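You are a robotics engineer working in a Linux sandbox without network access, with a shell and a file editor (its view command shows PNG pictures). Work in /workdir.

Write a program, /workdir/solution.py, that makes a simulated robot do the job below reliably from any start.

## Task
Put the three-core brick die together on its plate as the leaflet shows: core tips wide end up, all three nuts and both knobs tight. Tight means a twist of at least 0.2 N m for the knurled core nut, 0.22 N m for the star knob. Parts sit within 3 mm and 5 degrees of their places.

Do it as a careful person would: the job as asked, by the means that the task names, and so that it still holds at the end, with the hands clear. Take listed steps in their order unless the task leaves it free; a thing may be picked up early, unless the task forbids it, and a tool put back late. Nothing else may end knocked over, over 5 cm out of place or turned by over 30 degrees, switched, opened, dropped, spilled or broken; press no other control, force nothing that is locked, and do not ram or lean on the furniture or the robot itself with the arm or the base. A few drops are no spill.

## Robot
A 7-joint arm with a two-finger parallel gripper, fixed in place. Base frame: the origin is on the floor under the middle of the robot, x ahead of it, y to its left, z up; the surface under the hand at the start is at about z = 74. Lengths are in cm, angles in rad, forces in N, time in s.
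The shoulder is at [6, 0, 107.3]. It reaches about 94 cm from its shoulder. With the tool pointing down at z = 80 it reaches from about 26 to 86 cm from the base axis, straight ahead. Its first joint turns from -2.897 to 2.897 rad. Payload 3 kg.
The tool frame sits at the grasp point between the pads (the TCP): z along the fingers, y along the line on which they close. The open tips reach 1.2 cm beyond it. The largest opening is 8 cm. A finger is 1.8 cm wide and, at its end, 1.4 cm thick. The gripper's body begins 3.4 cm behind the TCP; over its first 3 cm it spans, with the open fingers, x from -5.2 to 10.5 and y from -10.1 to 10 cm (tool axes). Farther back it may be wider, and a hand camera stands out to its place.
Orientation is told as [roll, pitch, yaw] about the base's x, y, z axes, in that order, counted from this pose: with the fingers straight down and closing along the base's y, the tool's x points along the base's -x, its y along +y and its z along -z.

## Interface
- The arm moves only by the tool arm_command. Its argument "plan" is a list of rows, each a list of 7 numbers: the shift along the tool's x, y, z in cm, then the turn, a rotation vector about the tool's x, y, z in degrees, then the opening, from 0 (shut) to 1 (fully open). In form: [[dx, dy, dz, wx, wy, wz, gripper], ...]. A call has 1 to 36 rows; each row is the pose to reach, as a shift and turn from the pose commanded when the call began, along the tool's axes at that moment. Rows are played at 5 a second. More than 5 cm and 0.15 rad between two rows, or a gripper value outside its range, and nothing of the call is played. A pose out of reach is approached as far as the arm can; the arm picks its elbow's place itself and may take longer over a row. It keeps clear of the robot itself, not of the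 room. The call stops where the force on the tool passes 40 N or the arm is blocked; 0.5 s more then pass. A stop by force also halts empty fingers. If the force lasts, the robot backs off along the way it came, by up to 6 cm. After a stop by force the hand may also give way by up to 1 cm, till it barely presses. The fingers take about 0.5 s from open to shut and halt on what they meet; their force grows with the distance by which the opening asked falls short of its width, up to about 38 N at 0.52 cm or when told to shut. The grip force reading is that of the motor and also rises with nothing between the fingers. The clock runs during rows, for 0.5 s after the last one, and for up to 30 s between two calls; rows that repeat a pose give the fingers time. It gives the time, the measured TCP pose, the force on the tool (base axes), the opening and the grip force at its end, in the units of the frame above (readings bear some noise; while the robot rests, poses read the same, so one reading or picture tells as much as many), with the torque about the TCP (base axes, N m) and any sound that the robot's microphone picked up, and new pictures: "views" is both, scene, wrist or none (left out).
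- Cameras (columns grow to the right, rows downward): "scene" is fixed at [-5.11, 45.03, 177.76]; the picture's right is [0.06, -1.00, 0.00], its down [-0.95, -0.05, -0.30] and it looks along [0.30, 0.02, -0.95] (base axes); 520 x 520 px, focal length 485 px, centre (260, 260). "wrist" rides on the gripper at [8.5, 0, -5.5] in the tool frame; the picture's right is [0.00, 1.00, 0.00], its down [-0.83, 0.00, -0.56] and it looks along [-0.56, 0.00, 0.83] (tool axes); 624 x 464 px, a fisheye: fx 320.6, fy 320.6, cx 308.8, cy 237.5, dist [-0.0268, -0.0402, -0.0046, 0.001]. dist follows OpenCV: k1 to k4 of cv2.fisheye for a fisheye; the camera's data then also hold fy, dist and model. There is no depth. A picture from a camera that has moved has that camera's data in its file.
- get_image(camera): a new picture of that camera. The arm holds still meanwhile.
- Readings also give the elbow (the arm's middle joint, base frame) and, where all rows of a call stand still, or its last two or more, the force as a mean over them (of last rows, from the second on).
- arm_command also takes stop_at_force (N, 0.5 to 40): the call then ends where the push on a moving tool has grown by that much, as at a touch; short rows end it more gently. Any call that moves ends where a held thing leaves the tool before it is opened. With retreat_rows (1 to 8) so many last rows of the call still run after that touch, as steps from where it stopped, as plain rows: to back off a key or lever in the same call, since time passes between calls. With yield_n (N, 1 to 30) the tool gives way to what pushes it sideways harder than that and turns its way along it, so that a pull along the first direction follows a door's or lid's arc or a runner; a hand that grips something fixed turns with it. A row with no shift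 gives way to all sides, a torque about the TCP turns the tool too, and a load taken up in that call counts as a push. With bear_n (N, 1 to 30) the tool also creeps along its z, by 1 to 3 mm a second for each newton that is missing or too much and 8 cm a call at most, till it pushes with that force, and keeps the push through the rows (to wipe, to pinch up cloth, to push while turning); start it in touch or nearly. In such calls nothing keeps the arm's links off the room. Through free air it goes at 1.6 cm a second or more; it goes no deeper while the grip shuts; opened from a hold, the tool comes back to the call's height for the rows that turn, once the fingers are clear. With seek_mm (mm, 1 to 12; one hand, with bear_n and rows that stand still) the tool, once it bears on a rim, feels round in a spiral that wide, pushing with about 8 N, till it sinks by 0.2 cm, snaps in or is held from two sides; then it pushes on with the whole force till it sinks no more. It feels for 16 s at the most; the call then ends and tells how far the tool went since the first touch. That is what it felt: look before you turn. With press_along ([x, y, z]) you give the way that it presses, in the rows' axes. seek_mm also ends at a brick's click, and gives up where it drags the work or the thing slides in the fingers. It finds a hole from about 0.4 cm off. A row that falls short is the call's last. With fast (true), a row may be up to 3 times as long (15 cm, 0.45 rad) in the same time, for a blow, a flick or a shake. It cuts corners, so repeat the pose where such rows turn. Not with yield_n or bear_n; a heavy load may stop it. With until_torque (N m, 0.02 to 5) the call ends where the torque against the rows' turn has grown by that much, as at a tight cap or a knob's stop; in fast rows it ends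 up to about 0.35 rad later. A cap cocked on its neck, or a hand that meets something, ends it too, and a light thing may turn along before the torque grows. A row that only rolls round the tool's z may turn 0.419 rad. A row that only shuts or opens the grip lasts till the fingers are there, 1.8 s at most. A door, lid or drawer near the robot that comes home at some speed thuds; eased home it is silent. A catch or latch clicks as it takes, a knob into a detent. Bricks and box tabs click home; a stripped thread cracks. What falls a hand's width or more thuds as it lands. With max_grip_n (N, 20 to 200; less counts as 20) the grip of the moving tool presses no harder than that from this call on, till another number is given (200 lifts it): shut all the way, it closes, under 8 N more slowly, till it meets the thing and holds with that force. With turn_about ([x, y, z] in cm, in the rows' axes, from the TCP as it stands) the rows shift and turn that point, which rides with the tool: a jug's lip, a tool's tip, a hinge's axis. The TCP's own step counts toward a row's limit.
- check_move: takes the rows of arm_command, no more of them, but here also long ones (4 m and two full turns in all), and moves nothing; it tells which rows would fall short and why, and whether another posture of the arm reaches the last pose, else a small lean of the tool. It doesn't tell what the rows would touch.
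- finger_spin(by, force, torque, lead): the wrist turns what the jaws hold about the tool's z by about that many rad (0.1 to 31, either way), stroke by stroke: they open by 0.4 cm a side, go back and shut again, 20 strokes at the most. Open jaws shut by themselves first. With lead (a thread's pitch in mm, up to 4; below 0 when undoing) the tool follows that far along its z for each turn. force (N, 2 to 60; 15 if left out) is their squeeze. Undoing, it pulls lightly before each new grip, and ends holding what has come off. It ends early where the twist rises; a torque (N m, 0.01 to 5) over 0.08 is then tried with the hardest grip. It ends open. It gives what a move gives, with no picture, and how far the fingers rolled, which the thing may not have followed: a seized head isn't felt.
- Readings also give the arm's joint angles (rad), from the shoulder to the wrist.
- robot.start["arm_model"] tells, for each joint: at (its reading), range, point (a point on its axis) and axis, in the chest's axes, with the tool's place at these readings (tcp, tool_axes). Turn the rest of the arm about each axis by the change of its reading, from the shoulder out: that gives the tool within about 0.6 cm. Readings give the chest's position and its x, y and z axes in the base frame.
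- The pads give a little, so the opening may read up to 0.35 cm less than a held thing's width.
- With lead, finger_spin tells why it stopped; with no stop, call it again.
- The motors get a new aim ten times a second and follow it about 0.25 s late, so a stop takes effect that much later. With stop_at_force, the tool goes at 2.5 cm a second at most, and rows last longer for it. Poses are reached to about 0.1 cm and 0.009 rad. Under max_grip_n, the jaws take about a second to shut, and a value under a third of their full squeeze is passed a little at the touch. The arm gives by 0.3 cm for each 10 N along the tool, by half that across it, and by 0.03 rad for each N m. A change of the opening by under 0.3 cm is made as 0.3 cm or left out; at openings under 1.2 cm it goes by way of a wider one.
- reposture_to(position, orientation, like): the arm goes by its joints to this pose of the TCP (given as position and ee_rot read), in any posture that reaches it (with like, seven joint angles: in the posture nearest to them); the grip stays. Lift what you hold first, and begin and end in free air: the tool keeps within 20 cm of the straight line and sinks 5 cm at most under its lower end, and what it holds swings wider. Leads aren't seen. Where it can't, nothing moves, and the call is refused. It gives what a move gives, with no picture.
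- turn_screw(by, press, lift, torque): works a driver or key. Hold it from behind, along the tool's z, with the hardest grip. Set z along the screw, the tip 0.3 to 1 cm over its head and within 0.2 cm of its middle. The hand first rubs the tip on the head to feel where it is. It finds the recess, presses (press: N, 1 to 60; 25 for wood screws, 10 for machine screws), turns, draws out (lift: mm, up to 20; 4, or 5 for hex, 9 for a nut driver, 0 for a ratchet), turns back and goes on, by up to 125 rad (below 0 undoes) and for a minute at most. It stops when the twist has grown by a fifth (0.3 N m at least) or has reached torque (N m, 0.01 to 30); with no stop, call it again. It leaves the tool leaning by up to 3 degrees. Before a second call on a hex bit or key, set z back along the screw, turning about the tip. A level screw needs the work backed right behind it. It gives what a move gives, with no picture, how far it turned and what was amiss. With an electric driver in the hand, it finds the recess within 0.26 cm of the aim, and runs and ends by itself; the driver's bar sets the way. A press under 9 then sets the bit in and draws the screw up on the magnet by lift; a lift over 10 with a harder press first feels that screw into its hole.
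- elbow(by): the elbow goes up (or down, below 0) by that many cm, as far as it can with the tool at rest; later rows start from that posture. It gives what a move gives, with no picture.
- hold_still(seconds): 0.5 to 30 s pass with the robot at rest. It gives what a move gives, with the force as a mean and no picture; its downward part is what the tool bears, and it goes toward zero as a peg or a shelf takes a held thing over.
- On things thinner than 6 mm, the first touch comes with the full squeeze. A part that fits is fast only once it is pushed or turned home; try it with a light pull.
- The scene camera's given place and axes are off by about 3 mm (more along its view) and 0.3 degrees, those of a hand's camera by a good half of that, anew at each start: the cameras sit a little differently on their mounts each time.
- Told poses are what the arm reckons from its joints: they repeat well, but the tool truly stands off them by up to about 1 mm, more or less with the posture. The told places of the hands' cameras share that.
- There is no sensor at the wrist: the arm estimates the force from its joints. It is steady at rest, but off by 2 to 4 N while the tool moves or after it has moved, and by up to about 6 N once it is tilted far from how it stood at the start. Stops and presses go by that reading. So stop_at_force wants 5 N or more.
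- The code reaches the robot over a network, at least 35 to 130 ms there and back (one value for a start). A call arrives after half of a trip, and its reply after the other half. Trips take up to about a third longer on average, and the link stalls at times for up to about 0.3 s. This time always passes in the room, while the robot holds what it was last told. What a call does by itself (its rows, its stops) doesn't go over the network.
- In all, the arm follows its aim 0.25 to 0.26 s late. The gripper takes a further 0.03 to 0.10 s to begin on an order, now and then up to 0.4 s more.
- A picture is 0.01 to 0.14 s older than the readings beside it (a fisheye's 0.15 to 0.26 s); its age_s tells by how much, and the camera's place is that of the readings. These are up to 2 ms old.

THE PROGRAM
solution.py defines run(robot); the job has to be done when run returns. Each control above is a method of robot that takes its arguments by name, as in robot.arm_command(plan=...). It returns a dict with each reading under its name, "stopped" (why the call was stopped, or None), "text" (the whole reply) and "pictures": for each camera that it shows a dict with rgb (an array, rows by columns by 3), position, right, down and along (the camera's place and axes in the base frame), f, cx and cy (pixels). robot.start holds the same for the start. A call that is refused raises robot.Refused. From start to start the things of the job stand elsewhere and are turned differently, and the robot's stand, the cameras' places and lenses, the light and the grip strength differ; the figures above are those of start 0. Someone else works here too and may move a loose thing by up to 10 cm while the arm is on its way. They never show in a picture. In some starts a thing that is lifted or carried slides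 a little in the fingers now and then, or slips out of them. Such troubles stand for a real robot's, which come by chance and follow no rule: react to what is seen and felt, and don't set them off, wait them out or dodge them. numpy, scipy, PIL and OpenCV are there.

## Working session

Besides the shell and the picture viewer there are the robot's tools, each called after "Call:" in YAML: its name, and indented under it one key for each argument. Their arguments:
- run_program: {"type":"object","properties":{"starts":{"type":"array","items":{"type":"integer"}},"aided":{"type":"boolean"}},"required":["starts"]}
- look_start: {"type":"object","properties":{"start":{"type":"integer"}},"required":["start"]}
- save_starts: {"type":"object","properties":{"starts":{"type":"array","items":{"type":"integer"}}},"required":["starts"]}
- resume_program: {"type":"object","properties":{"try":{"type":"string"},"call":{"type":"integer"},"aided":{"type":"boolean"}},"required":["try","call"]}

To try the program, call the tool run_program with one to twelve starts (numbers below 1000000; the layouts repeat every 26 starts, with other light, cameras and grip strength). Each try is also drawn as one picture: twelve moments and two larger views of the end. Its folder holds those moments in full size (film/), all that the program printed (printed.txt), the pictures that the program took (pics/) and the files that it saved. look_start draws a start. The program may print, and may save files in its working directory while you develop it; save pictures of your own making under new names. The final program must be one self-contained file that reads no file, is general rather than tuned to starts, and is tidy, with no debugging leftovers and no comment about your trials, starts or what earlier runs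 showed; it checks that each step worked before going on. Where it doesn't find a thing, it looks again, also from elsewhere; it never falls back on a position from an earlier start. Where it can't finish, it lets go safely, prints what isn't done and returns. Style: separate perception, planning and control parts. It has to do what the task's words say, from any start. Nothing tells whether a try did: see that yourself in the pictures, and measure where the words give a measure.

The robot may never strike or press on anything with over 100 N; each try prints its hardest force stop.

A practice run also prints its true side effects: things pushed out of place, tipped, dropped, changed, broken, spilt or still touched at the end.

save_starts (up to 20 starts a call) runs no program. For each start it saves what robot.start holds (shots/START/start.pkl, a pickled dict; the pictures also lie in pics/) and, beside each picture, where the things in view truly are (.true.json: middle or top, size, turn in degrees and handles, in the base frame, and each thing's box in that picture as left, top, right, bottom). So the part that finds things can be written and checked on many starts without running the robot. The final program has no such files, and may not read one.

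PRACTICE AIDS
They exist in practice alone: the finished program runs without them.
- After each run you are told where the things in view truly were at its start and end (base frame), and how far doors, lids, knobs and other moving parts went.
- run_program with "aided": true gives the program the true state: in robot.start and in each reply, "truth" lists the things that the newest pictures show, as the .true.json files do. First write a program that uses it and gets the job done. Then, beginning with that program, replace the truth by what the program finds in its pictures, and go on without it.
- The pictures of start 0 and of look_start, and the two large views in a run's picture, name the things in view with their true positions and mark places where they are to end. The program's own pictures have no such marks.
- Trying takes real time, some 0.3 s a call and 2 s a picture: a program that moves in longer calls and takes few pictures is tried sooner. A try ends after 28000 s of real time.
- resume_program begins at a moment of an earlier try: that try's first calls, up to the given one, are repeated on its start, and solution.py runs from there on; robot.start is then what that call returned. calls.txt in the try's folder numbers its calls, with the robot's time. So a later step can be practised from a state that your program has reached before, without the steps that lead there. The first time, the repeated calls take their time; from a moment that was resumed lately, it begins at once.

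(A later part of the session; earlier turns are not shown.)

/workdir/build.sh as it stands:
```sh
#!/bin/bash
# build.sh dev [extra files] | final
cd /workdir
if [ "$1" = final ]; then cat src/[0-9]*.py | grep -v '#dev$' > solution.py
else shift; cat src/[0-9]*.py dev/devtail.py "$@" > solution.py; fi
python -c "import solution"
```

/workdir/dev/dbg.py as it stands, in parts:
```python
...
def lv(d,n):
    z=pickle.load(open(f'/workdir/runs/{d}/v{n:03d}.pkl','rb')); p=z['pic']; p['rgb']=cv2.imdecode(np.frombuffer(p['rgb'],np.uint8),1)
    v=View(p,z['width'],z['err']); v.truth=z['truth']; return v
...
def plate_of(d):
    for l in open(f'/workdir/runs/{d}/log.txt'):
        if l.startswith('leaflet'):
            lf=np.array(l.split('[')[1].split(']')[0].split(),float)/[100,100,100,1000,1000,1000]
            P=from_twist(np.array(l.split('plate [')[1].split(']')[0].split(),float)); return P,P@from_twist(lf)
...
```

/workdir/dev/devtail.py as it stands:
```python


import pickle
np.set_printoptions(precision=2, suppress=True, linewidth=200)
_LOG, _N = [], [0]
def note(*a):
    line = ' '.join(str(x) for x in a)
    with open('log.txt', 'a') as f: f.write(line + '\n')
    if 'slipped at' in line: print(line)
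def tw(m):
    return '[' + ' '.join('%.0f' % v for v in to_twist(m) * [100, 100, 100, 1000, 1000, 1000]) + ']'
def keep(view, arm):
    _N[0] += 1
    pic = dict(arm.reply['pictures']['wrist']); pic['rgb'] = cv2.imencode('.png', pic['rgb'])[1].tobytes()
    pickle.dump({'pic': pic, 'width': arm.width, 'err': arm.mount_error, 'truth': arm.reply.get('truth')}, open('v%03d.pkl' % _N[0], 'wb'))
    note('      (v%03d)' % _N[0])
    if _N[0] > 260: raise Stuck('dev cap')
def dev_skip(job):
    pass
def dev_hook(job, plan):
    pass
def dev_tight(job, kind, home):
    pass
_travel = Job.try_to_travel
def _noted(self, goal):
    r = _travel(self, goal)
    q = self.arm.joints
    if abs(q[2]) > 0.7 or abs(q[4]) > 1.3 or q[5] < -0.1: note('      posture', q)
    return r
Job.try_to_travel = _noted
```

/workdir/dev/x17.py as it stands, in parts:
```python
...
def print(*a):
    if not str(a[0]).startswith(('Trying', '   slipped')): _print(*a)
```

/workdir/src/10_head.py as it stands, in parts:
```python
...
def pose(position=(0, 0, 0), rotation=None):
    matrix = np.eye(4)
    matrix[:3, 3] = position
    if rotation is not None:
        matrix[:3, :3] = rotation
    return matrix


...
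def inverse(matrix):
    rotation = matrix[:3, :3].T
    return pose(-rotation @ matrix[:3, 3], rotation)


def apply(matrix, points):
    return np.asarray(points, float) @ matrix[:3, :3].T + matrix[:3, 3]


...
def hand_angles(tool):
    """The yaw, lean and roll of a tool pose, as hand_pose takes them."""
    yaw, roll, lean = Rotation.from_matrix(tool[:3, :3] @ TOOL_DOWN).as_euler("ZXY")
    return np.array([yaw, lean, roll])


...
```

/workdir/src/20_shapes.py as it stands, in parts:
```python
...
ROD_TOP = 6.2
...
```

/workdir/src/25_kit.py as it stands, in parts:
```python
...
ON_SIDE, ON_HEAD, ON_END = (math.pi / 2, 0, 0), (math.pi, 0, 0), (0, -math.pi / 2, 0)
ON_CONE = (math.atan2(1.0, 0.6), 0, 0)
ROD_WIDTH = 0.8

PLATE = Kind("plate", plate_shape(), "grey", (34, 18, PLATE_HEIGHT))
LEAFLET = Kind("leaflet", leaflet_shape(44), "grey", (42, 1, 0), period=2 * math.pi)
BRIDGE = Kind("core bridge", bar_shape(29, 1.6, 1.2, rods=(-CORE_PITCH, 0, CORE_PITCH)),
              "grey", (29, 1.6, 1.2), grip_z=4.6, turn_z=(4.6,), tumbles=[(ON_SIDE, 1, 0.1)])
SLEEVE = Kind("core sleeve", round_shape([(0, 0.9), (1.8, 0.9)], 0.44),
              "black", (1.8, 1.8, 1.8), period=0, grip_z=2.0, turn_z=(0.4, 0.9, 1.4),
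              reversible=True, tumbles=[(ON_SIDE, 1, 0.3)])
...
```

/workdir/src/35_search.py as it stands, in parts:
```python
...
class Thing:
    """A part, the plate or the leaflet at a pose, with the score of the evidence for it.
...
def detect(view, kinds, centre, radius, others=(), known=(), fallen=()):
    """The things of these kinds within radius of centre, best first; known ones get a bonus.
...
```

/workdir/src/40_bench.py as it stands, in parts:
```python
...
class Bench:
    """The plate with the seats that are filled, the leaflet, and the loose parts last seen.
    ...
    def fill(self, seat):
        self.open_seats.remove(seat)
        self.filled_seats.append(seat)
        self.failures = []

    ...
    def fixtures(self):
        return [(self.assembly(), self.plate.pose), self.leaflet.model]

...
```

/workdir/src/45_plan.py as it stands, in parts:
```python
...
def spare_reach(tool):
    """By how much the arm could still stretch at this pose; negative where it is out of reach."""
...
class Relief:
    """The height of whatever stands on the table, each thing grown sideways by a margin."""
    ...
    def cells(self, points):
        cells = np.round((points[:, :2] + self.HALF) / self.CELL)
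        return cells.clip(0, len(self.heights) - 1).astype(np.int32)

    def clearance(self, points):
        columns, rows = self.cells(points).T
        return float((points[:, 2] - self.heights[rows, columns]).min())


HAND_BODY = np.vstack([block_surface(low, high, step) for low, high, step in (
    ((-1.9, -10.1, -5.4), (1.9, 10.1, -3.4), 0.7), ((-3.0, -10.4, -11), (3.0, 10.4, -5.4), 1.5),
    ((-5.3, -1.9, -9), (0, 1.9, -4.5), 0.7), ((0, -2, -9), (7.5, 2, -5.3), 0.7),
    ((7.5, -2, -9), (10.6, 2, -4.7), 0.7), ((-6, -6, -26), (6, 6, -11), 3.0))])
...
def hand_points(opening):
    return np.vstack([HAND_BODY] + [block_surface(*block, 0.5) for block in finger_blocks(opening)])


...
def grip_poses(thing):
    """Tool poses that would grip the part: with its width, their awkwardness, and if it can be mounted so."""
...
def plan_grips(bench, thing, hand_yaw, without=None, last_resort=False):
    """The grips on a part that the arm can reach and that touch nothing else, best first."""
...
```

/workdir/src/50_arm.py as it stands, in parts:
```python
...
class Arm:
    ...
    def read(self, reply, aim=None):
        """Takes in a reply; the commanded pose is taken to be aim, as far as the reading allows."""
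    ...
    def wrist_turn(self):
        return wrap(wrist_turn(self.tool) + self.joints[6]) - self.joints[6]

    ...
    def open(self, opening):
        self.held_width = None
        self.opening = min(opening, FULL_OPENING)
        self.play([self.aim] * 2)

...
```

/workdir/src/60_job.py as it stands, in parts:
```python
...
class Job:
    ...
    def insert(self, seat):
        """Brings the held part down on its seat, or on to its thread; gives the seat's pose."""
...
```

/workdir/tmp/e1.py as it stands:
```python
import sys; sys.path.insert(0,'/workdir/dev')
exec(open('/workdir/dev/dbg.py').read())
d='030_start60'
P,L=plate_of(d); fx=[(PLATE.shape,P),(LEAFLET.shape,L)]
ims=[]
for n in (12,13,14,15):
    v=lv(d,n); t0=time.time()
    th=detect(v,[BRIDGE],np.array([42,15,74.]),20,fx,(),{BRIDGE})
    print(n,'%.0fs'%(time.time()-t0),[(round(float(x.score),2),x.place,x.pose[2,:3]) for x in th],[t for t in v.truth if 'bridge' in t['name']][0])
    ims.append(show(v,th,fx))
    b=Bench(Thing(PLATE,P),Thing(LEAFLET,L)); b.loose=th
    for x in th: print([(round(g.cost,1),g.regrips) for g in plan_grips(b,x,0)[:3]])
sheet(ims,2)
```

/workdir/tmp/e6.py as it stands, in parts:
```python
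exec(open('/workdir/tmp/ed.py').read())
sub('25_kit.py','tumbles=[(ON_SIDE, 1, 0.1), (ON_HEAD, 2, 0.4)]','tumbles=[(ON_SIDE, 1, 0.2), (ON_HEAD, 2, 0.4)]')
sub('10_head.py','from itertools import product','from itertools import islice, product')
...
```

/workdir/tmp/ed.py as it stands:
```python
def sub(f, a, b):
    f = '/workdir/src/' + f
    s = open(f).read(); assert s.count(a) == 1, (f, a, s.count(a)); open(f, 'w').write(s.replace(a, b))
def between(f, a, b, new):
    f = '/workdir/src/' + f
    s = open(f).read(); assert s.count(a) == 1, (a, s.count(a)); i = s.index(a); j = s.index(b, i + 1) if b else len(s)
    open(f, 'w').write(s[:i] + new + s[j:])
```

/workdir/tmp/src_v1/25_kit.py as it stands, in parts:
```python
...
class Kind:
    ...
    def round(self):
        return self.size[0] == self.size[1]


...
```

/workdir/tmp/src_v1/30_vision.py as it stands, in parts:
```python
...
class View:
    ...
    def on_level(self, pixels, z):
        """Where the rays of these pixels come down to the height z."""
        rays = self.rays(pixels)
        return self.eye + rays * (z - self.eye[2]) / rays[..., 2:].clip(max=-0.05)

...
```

View /workdir/tmp/a.png

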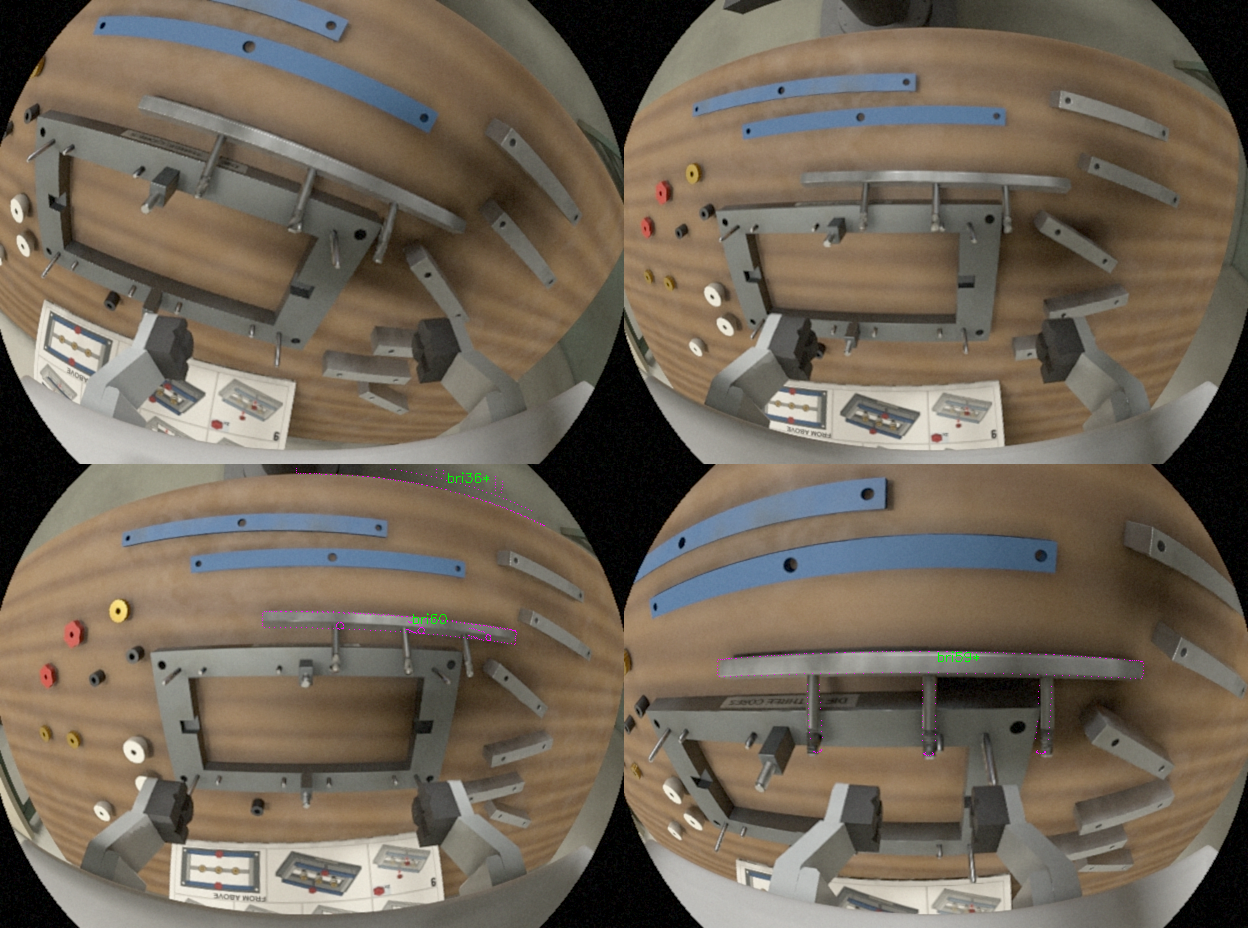

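```bash
cd /workdir; python - <<'P'
exec(open('/workdir/tmp/ed.py').read())
sub('25_kit.py','''ON_CONE = (math.atan2(1.0, 0.6), 0, 0)
''','''ON_CONE, ON_PROP = (math.atan2(1.0, 0.6), 0, 0), (0.95, 0, 0)
''')
sub('25_kit.py','''              "grey", (29, 1.6, 1.2), grip_z=4.6, turn_z=(4.6,), tumbles=[(ON_SIDE, 1, 0.1)])''','''              "grey", (29, 1.6, 1.2), grip_z=4.6, turn_z=(4.6, 5.2, 5.7),
              tumbles=[(ON_SIDE, 1, 0.1), (ON_PROP, 1, 0.0)])''')
P
timeout 500 python tmp/e1.py
cat > tmp/e2.py <<'P'
import sys; sys.path.insert(0,'/workdir/dev')
exec(open('/workdir/dev/dbg.py').read())
d='030_start56'
P,L=plate_of(d)
b=Bench(Thing(PLATE,P),Thing(LEAFLET,L))
for s in b.open_seats[:3]: b.fill(s)
fx=b.fixtures()
print(apply(inverse(L),(51.6,56,75.1)))
for n in (31,36,37,38):
    v=lv(d,n); t0=time.time()
    th=detect(v,[SLEEVE],v.on_level(v.centre,74),27,fx,(),{SLEEVE})
    print(n,'%.0fs'%(time.time()-t0),[(round(float(x.score),2),x.place,x.pose[2,:3]) for x in th])
    for x in th: 
        b.loose=[x]; print([(round(g.cost,1),g.regrips) for g in plan_grips(b,x,0)[:3]])
P
timeout 300 python tmp/e2.py; grep -n -A14 'def leaflet_shape' src/20_shapes.py
```

```text
12 7s [(0.58, array([42.322, 14.833, 74.996]), array([0.   , 0.813, 0.582]))] {'name': 'core bridge', 'centre': [44.3, 15.1, 76.4], 'size': [29.0, 1.6, 6.2], 'yaw': -91.0, 'tilt': 53, 'foot_top_z': [73.9, 78.9]}
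[]
13 6s [(0.57, array([42.352, 15.064, 74.995]), array([0.   , 0.813, 0.582]))] {'name': 'core bridge', 'centre': [44.3, 15.1, 76.4], 'size': [29.0, 1.6, 6.2], 'yaw': -91.0, 'tilt': 53, 'foot_top_z': [73.9, 78.9]}
[]
14 10s [(0.62, array([42.382, 14.877, 74.999]), array([0.   , 0.813, 0.582])), (0.37, array([26.617, 18.651, 77.24 ]), array([-0.015,  0.946,  0.323]))] {'name': 'core bridge', 'centre': [44.3, 15.1, 76.4], 'size': [29.0, 1.6, 6.2], 'yaw': -91.0, 'tilt': 53, 'foot_top_z': [73.9, 78.9]}
[]
[(np.float64(19.0), np.int64(2)), (np.float64(19.1), np.int64(2)), (np.float64(19.2), np.int64(2))]
15 4s [(0.76, array([42.27 , 15.125, 74.992]), array([0.   , 0.813, 0.582]))] {'name': 'core bridge', 'centre': [44.3, 15.1, 76.4], 'size': [29.0, 1.6, 6.2], 'yaw': -91.0, 'tilt': 53, 'foot_top_z': [73.9, 78.9]}
[]
[ 0.86  -0.922  1.099]
31 6s [(0.8, array([31.189, 52.759, 74.9  ]), array([ 0.,  1., -0.])), (0.54, array([30.21 , 67.048, 74.9  ]), array([ 0.,  1., -0.])), (0.54, array([56.208, 34.055, 78.217]), array([0.059, 0.283, 0.957])), (0.51, array([57.523, 32.535, 74.9  ]), array([-0.,  1., -0.])), (0.44, array([53.487, 48.97 , 74.9  ]), array([0., 1., 0.])), (0.44, array([51.24 , 56.209, 74.9  ]), array([ 0.,  1., -0.])), (0.41, array([30.445, 73.004, 75.513]), array([ 0.105, -0.579,  0.808])), (0.37, array([32.432, 64.029, 77.932]), array([ 0.521, -0.386,  0.761]))]
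[]
[(np.float64(19.2), np.int64(2)), (np.float64(19.7), np.int64(2)), (np.float64(19.8), np.int64(2))]
[(np.float64(11.2), np.int64(1)), (np.float64(11.2), np.int64(1)), (np.float64(11.4), np.int64(1))]
[(np.float64(8.4), np.int64(1)), (np.float64(8.7), np.int64(1)), (np.float64(8.9), np.int64(1))]
[(np.float64(18.0), np.int64(2)), (np.float64(18.6), np.int64(2)), (np.float64(19.0), np.int64(2))]
[]
[(np.float64(11.3), np.int64(1)), (np.float64(11.4), np.int64(1)), (np.float64(11.5), np.int64(1))]
[(np.float64(11.5), np.int64(1)), (np.float64(11.8), np.int64(1)), (np.float64(11.9), np.int64(1))]
36 6s [(0.63, array([56.515, 32.14 , 75.15 ]), array([-0.437,  0.561,  0.703])), (0.47, array([30.748, 72.273, 75.884]), array([ 0.084, -0.763,  0.641]))]
[(np.float64(5.3), np.int64(1)), (np.float64(5.5), np.int64(1)), (np.float64(5.5), np.int64(1))]
[]
37 7s [(0.58, array([50.34 , 55.671, 77.257]), array([0.392, 0.919, 0.028])), (0.53, array([30.927, 71.927, 76.369]), array([ 0.177, -0.705,  0.687])), (0.47, array([57.636, 32.465, 74.9  ]), array([0., 1., 0.])), (0.44, array([25.332, 65.615, 74.9  ]), array([ 0.,  1., -0.])), (0.42, array([51.17 , 56.342, 74.9  ]), array([-0.,  1., -0.])), (0.4, array([30.593, 73.263, 74.9  ]), array([ 0.,  1., -0.]))]
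[]
[]
[(np.float64(7.9), np.int64(1)), (np.float64(8.3), np.int64(1)), (np.float64(8.6), np.int64(1))]
[(np.float64(7.8), np.int64(1)), (np.float64(8.1), np.int64(1)), (np.float64(8.5), np.int64(1))]
[]
[(np.float64(7.7), np.int64(1)), (np.float64(8.0), np.int64(1)), (np.float64(8.4), np.int64(1))]
38 5s [(0.78, array([51.668, 56.024, 74.942]), array([0.247, 0.219, 0.944])), (0.73, array([21.392, 75.158, 74.9  ]), array([0., 1., 0.])), (0.67, array([15.152, 73.375, 74.9  ]), array([0., 1., 0.])), (0.67, array([25.15 , 65.74 , 74.899]), array([-0.,  1.,  0.])), (0.58, array([16.747, 40.46 , 76.957]), array([0.596, 0.417, 0.686])), (0.55, array([26.975, 64.09 , 77.342]), array([ 0.541, -0.447,  0.712]))]
[]
[(np.float64(7.8), np.int64(1)), (np.float64(8.2), np.int64(1)), (np.float64(8.6), np.int64(1))]
[(np.float64(7.9), np.int64(1)), (np.float64(8.2), np.int64(1)), (np.float64(8.6), np.int64(1))]
[(np.float64(8.8), np.int64(1)), (np.float64(9.2), np.int64(1)), (np.float64(10.3), np.int64(1))]
[(np.float64(5.0), np.int64(1)), (np.float64(5.3), np.int64(1)), (np.float64(5.3), np.int64(1))]
[(np.float64(11.7), np.int64(1)), (np.float64(11.8), np.int64(1)), (np.float64(11.9), np.int64(1))]
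198:def leaflet_shape(length):
199-    """A sheet that leans back from its foot, as a flight of narrow steps."""
200-    shape = Shape()
201-    for y in np.arange(0, LEAFLET_SIDE * math.cos(LEAFLET_SLOPE), 0.5):
202-        top = (y + 0.5) * math.tan(LEAFLET_SLOPE) + 1
203-        shape.add_block((-length / 2, y, 0), (length / 2, y + 2, top), edges=False)
204-    return shape
205-
206-
207-def finger_blocks(opening):
208-    blocks = []
209-    for y0, y1, z0, z1, x in ((0, 1.45, -0.9, 1.1, 0.9), (0.9, 2.1, -2.2, -0.9, 1.0),
210-                              (0.9, 2.7, -3.4, -1.6, 1.05)):
211-        y0, y1 = y0 + opening / 2, y1 + opening / 2
212-        blocks += [((-x, y0, z0), (x, y1, z1)), ((-x, -y1, z0), (x, -y0, z1))]
```

```bash
cd /workdir; cat > tmp/e1.py <<'P'
import sys; sys.path.insert(0,'/workdir/dev')
exec(open('/workdir/dev/dbg.py').read())
d='030_start60'
P,L=plate_of(d); fx=[(PLATE.shape,P),(LEAFLET.shape,L)]
v=lv(d,15)
x=detect(v,[BRIDGE],np.array([42,15,74.]),20,fx,(),{BRIDGE})[0]
snug=Relief(fx,0.25,floor=0); itself=Relief([x.model],0.25,floor=0)
print(apply(inverse(P),apply(x.pose,(0,0,5.7))), ROD_TOP)
for tool,w,c,dr in grip_poses(x):
    if abs(hand_angles(tool)[1]*10)%3<0.01 or 1:
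        pts=apply(tool,hand_points(w+1.0)); cols,rows=snug.cells(pts).T; k=(pts[:,2]-snug.heights[rows,cols]).argmin()
        if snug.clearance(pts)>-1.2: print(tool[:3,3],'turn %.2f lean %.1f'%(wrist_turn(tool),hand_angles(tool)[1]),'spare %.1f'%spare_reach(tool),'self %.1f'%itself.clearance(apply(tool,HAND_BODY)),'snug %.2f'%snug.clearance(pts),apply(inverse(P),pts[k]),hand_points(w+1)[k])
P
timeout 500 python tmp/e1.py | head -60; grep -n -A16 'def plate_shape' src/20_shapes.py
```

```text
[-10.015  -7.332   3.974] 6.2
[45.522 15.038 77.318] turn -0.39 lean -0.5 spare -1.0 self 1.2 snug -0.65 [-10.906  -6.89    2.8  ] [-0.9  0.9  1.1]
[45.522 15.038 77.318] turn -0.39 lean -0.4 spare 41.8 self 1.2 snug -0.78 [-10.907  -6.95    2.671] [-0.9  0.9  1.1]
[45.522 15.038 77.318] turn -0.39 lean -0.3 spare 41.0 self 1.5 snug -0.90 [-10.909  -7.022   2.549] [-0.9  0.9  1.1]
[45.522 15.038 77.318] turn -0.39 lean -0.2 spare 40.0 self 1.8 snug -1.02 [-10.91   -7.106   2.435] [-0.9  0.9  1.1]
[45.522 15.038 77.318] turn -0.39 lean -0.1 spare 38.7 self 2.0 snug -1.12 [-10.912  -7.201   2.329] [-0.9  0.9  1.1]
[45.522 15.038 77.318] turn -0.39 lean 0.0 spare 37.2 self 2.2 snug -1.02 [-13.161  -7.107   4.934] [-1.05  3.15 -1.6 ]
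[45.522 15.038 77.318] turn -0.39 lean 0.1 spare 35.4 self 2.1 snug -1.13 [-13.158  -6.953   4.821] [-1.05  3.15 -1.6 ]
[46.01  15.025 77.667] turn -0.39 lean -0.5 spare -1.0 self 1.3 snug -0.73 [-10.912  -7.191   2.718] [0.  0.9 1.1]
[46.01  15.025 77.667] turn -0.39 lean -0.4 spare 41.6 self 1.6 snug -0.60 [-10.905  -6.876   2.845] [-0.45  0.9   1.1 ]
[46.01  15.025 77.667] turn -0.39 lean -0.3 spare 40.8 self 1.9 snug -0.68 [-10.907  -6.964   2.765] [-0.45  0.9   1.1 ]
[46.01  15.025 77.667] turn -0.39 lean -0.2 spare 39.7 self 2.1 snug -0.76 [-10.909  -7.059   2.694] [-0.45  0.9   1.1 ]
[46.01  15.025 77.667] turn -0.39 lean -0.1 spare 38.4 self 2.4 snug -0.82 [-10.912  -7.161   2.633] [-0.45  0.9   1.1 ]
[46.01  15.025 77.667] turn -0.39 lean 0.0 spare 36.8 self 2.6 snug -0.87 [-10.904  -6.819   2.583] [-0.9  0.9  1.1]
[46.01  15.025 77.667] turn -0.39 lean 0.1 spare 35.1 self 2.5 snug -0.95 [-10.907  -6.933   2.499] [-0.9  0.9  1.1]
[46.01  15.025 77.667] turn -0.39 lean 0.2 spare 33.2 self 2.5 snug -1.02 [-10.909  -7.055   2.426] [-0.9  0.9  1.1]
[46.01  15.025 77.667] turn -0.39 lean 0.3 spare 31.2 self 2.4 snug -1.08 [-10.912  -7.184   2.366] [-0.9  0.9  1.1]
[46.01  15.025 77.667] turn -0.39 lean 0.4 spare 29.1 self 2.6 snug -1.04 [-13.147  -6.466   4.911] [-0.63  3.15 -1.6 ]
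[46.01  15.025 77.667] turn -0.39 lean 0.5 spare 27.0 self 2.5 snug -1.16 [-13.594  -6.34    4.785] [-0.63  3.6  -1.6 ]
[46.01  15.025 77.667] turn -0.39 lean 0.6 spare 24.9 self 2.7 snug -1.07 [-13.15   -6.593   4.885] [-0.21  3.15 -1.6 ]
[46.01  15.025 77.667] turn -0.39 lean 0.7 spare 22.8 self 2.6 snug -1.18 [-13.147  -6.478   4.771] [-0.21  3.15 -1.6 ]
[46.417 15.014 77.958] turn -0.38 lean -0.5 spare -1.0 self 1.5 snug -0.66 [-10.912  -7.18    2.793] [0.45 0.9  1.1 ]
[46.417 15.014 77.958] turn -0.38 lean -0.4 spare 41.4 self 1.9 snug -0.49 [-10.905  -6.884   2.961] [0.  0.9 1.1]
[46.417 15.014 77.958] turn -0.38 lean -0.3 spare 40.5 self 2.2 snug -0.53 [-10.908  -6.987   2.923] [0.  0.9 1.1]
[46.417 15.014 77.958] turn -0.38 lean -0.2 spare 39.4 self 2.4 snug -0.55 [-10.91   -7.094   2.896] [0.  0.9 1.1]
[46.417 15.014 77.958] turn -0.38 lean -0.1 spare 38.1 self 2.7 snug -0.57 [-10.912  -7.202   2.879] [0.  0.9 1.1]
[46.417 15.014 77.958] turn -0.38 lean 0.0 spare 36.5 self 2.9 snug -0.58 [-10.895  -6.412   2.874] [-0.9  0.9  1.1]
[46.417 15.014 77.958] turn -0.38 lean 0.1 spare 34.8 self 2.9 snug -0.66 [-10.898  -6.527   2.789] [-0.9  0.9  1.1]
[46.417 15.014 77.958] turn -0.38 lean 0.2 spare 32.9 self 2.8 snug -0.73 [-10.9    -6.649   2.717] [-0.9  0.9  1.1]
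[46.417 15.014 77.958] turn -0.38 lean 0.3 spare 30.9 self 2.9 snug -0.79 [-10.903  -6.777   2.657] [-0.9  0.9  1.1]
[46.417 15.014 77.958] turn -0.38 lean 0.4 spare 28.8 self 2.8 snug -0.84 [-10.906  -6.912   2.61 ] [-0.9  0.9  1.1]
[46.417 15.014 77.958] turn -0.38 lean 0.5 spare 26.7 self 3.1 snug -0.87 [-10.909  -7.05    2.577] [-0.9  0.9  1.1]
[46.417 15.014 77.958] turn -0.38 lean 0.6 spare 24.6 self 3.0 snug -0.89 [-10.912  -7.19    2.558] [-0.9  0.9  1.1]
[46.417 15.014 77.958] turn -0.38 lean 0.7 spare 22.4 self 3.3 snug -0.62 [-13.595  -6.383   5.333] [ 0.21  3.6  -1.6 ]
[46.417 15.014 77.958] turn -0.38 lean 0.8 spare 20.3 self 6.6 snug -0.61 [-10.912  -7.187   2.84 ] [-0.9  0.9  0.7]
[46.417 15.014 77.958] turn -0.38 lean 0.9 spare 18.2 self 7.0 snug -0.49 [-13.595  -6.391   5.462] [ 0.63  3.6  -1.6 ]
[46.417 15.014 77.958] turn -0.38 lean 1.0 spare 16.2 self 8.1 snug -0.40 [-10.91   -7.078   3.054] [-0.9  0.9  0.3]
[46.417 15.014 77.958] turn -0.38 lean 1.1 spare 14.3 self 8.3 snug -0.41 [-10.912  -7.171   3.036] [-0.9  0.9  0.3]
[46.417 15.014 77.958] turn -0.38 lean 1.2 spare 12.4 self 10.5 snug -0.28 [-10.906  -6.893   3.171] [-0.9  0.9 -0.1]
[45.522 15.038 77.318] turn 2.75 lean -0.1 spare 35.4 self 2.1 snug -1.13 [-13.607  -6.943   4.821] [ 1.05 -3.6  -1.6 ]
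[45.522 15.038 77.318] turn 2.75 lean 0.0 spare 37.2 self 2.2 snug -1.02 [-13.611  -7.097   4.934] [ 1.05 -3.6  -1.6 ]
[45.522 15.038 77.318] turn 2.75 lean 0.1 spare 38.7 self 2.0 snug -1.12 [-10.912  -7.201   2.329] [ 0.9 -0.9  1.1]
[45.522 15.038 77.318] turn 2.75 lean 0.2 spare 40.0 self 1.8 snug -1.02 [-10.91   -7.106   2.435] [ 0.9 -0.9  1.1]
[45.522 15.038 77.318] turn 2.75 lean 0.3 spare 41.0 self 1.5 snug -0.90 [-10.909  -7.022   2.549] [ 0.9 -0.9  1.1]
[45.522 15.038 77.318] turn 2.75 lean 0.4 spare 41.8 self 1.2 snug -0.78 [-10.907  -6.95    2.671] [ 0.9 -0.9  1.1]
[45.522 15.038 77.318] turn 2.75 lean 0.5 spare -1.0 self 1.2 snug -0.65 [-10.906  -6.89    2.8  ] [ 0.9 -0.9  1.1]
[45.522 15.038 77.318] turn 2.75 lean 0.6 spare -1.0 self 0.9 snug -0.77 [-10.913  -7.214   2.68 ] [ 0.45 -0.9   1.1 ]
[45.522 15.038 77.318] turn 2.75 lean 0.7 spare -1.0 self 0.6 snug -0.67 [-10.911  -7.154   2.783] [ 0.45 -0.9   1.1 ]
[45.522 15.038 77.318] turn 2.75 lean 0.8 spare -1.0 self 0.7 snug -0.56 [-10.91   -7.104   2.89 ] [ 0.45 -0.9   1.1 ]
[45.522 15.038 77.318] turn 2.75 lean 0.9 spare -1.0 self 0.4 snug -0.45 [-10.909  -7.065   3.003] [ 0.45 -0.9   1.1 ]
[45.522 15.038 77.318] turn 2.75 lean 1.0 spare -1.0 self 0.1 snug -0.33 [-10.909  -7.038   3.118] [ 0.45 -0.9   1.1 ]
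[45.522 15.038 77.318] turn 2.75 lean 1.1 spare -1.0 self 0.4 snug -0.62 [-10.913  -7.226   2.835] [ 0.  -0.9  1.1]
[45.522 15.038 77.318] turn 2.75 lean 1.2 spare -1.0 self 0.1 snug -0.51 [-10.912  -7.182   2.935] [ 0.  -0.9  1.1]
[46.01  15.025 77.667] turn 2.76 lean -0.5 spare 27.0 self 2.5 snug -1.16 [-13.594  -6.34    4.785] [ 0.63 -3.6  -1.6 ]
[46.01  15.025 77.667] turn 2.76 lean -0.4 spare 29.1 self 2.6 snug -1.04 [-13.597  -6.456   4.911] [ 0.63 -3.6  -1.6 ]
[46.01  15.025 77.667] turn 2.76 lean -0.3 spare 31.2 self 2.4 snug -1.08 [-10.912  -7.184   2.366] [ 0.9 -0.9  1.1]
[46.01  15.025 77.667] turn 2.76 lean -0.2 spare 33.2 self 2.5 snug -1.02 [-10.909  -7.055   2.426] [ 0.9 -0.9  1.1]
[46.01  15.025 77.667] turn 2.76 lean -0.1 spare 35.1 self 2.5 snug -0.95 [-10.907  -6.933   2.499] [ 0.9 -0.9  1.1]
[46.01  15.025 77.667] turn 2.76 lean 0.0 spare 36.8 self 2.6 snug -0.87 [-10.904  -6.819   2.583] [ 0.9 -0.9  1.1]
[46.01  15.025 77.667] turn 2.76 lean 0.1 spare 38.4 self 2.4 snug -0.82 [-10.912  -7.161   2.633] [ 0.45 -0.9   1.1 ]
133:def plate_shape():
134-    shape, top = Shape(), PLATE_HEIGHT
135-    floor = top - NOTCH_DEPTH
136-    outer = [(-17, -9), (17, -9), (17, 9), (-17, 9)]
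137-    half = [(12.7, -6), (12.7, -0.87), (14.57, -0.87), (14.57, 0.87), (12.7, 0.87), (12.7, 6)]
138-    shape.add_outline(outer, top)
139-    shape.add_outline(half + [(-x, -y) for x, y in half], top)
140-    for s in (-1, 1):
141-        def block(x0, x1, y0, y1, z0, z1, edges=False):
142-            corners = np.array([(s * x0, s * y0, z0), (s * x1, s * y1, z1)])
143-            shape.add_block(corners.min(axis=0), corners.max(axis=0), edges)
144-
145-        block(-17, 17, 6, 9, 0, top)
146-        block(12.7, 17, 0.87, 9, 0, top)
147-        block(12.7, 17, -9, -0.87, 0, top)
148-        block(14.57, 17, -9, 9, 0, top)
149-        block(12.7, 17, -9, 9, 0, floor)Exception ignored on flushing sys.stdout:
BrokenPipeError: [Errno 32] Broken pipe
```

```bash
cd /workdir; ./build.sh dev; python - <<'P'
import glob,re,collections
c=collections.defaultdict(list)
for d in sorted(glob.glob('runs/0*_start*')):
    m=re.match(r'runs/(\d+)_start(\d+)',d)
    if int(m[1])>=20: c[int(m[2])%26].append(m[1][1:]+':'+m[2])
for k in range(26): print(k,c[k])
P
```

```text
0 ['29:26']
1 ['30:53', '31:53']
2 ['24:2', '30:54']
3 ['29:29']
4 ['30:56']
5 ['29:31']
6 ['30:32']
7 ['29:33']
8 ['20:8', '21:8', '22:8', '23:8', '25:8', '30:60']
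9 ['24:9', '25:9', '30:61']
10 ['27:36', '30:62']
11 ['22:11', '23:11', '25:11', '27:37', '30:63']
12 ['22:12', '23:12', '25:12', '26:12', '27:38', '30:64', '32:64', '33:64']
13 ['24:13', '27:39', '29:65']
14 ['27:40', '30:66']
15 ['27:41', '30:67']
16 ['30:68']
17 ['27:43']
18 ['27:44', '28:44']
19 ['22:19', '29:45']
20 ['29:46']
21 ['29:47']
22 ['24:22', '29:48']
23 ['29:49']
24 ['23:24', '29:50']
25 ['29:51']
```

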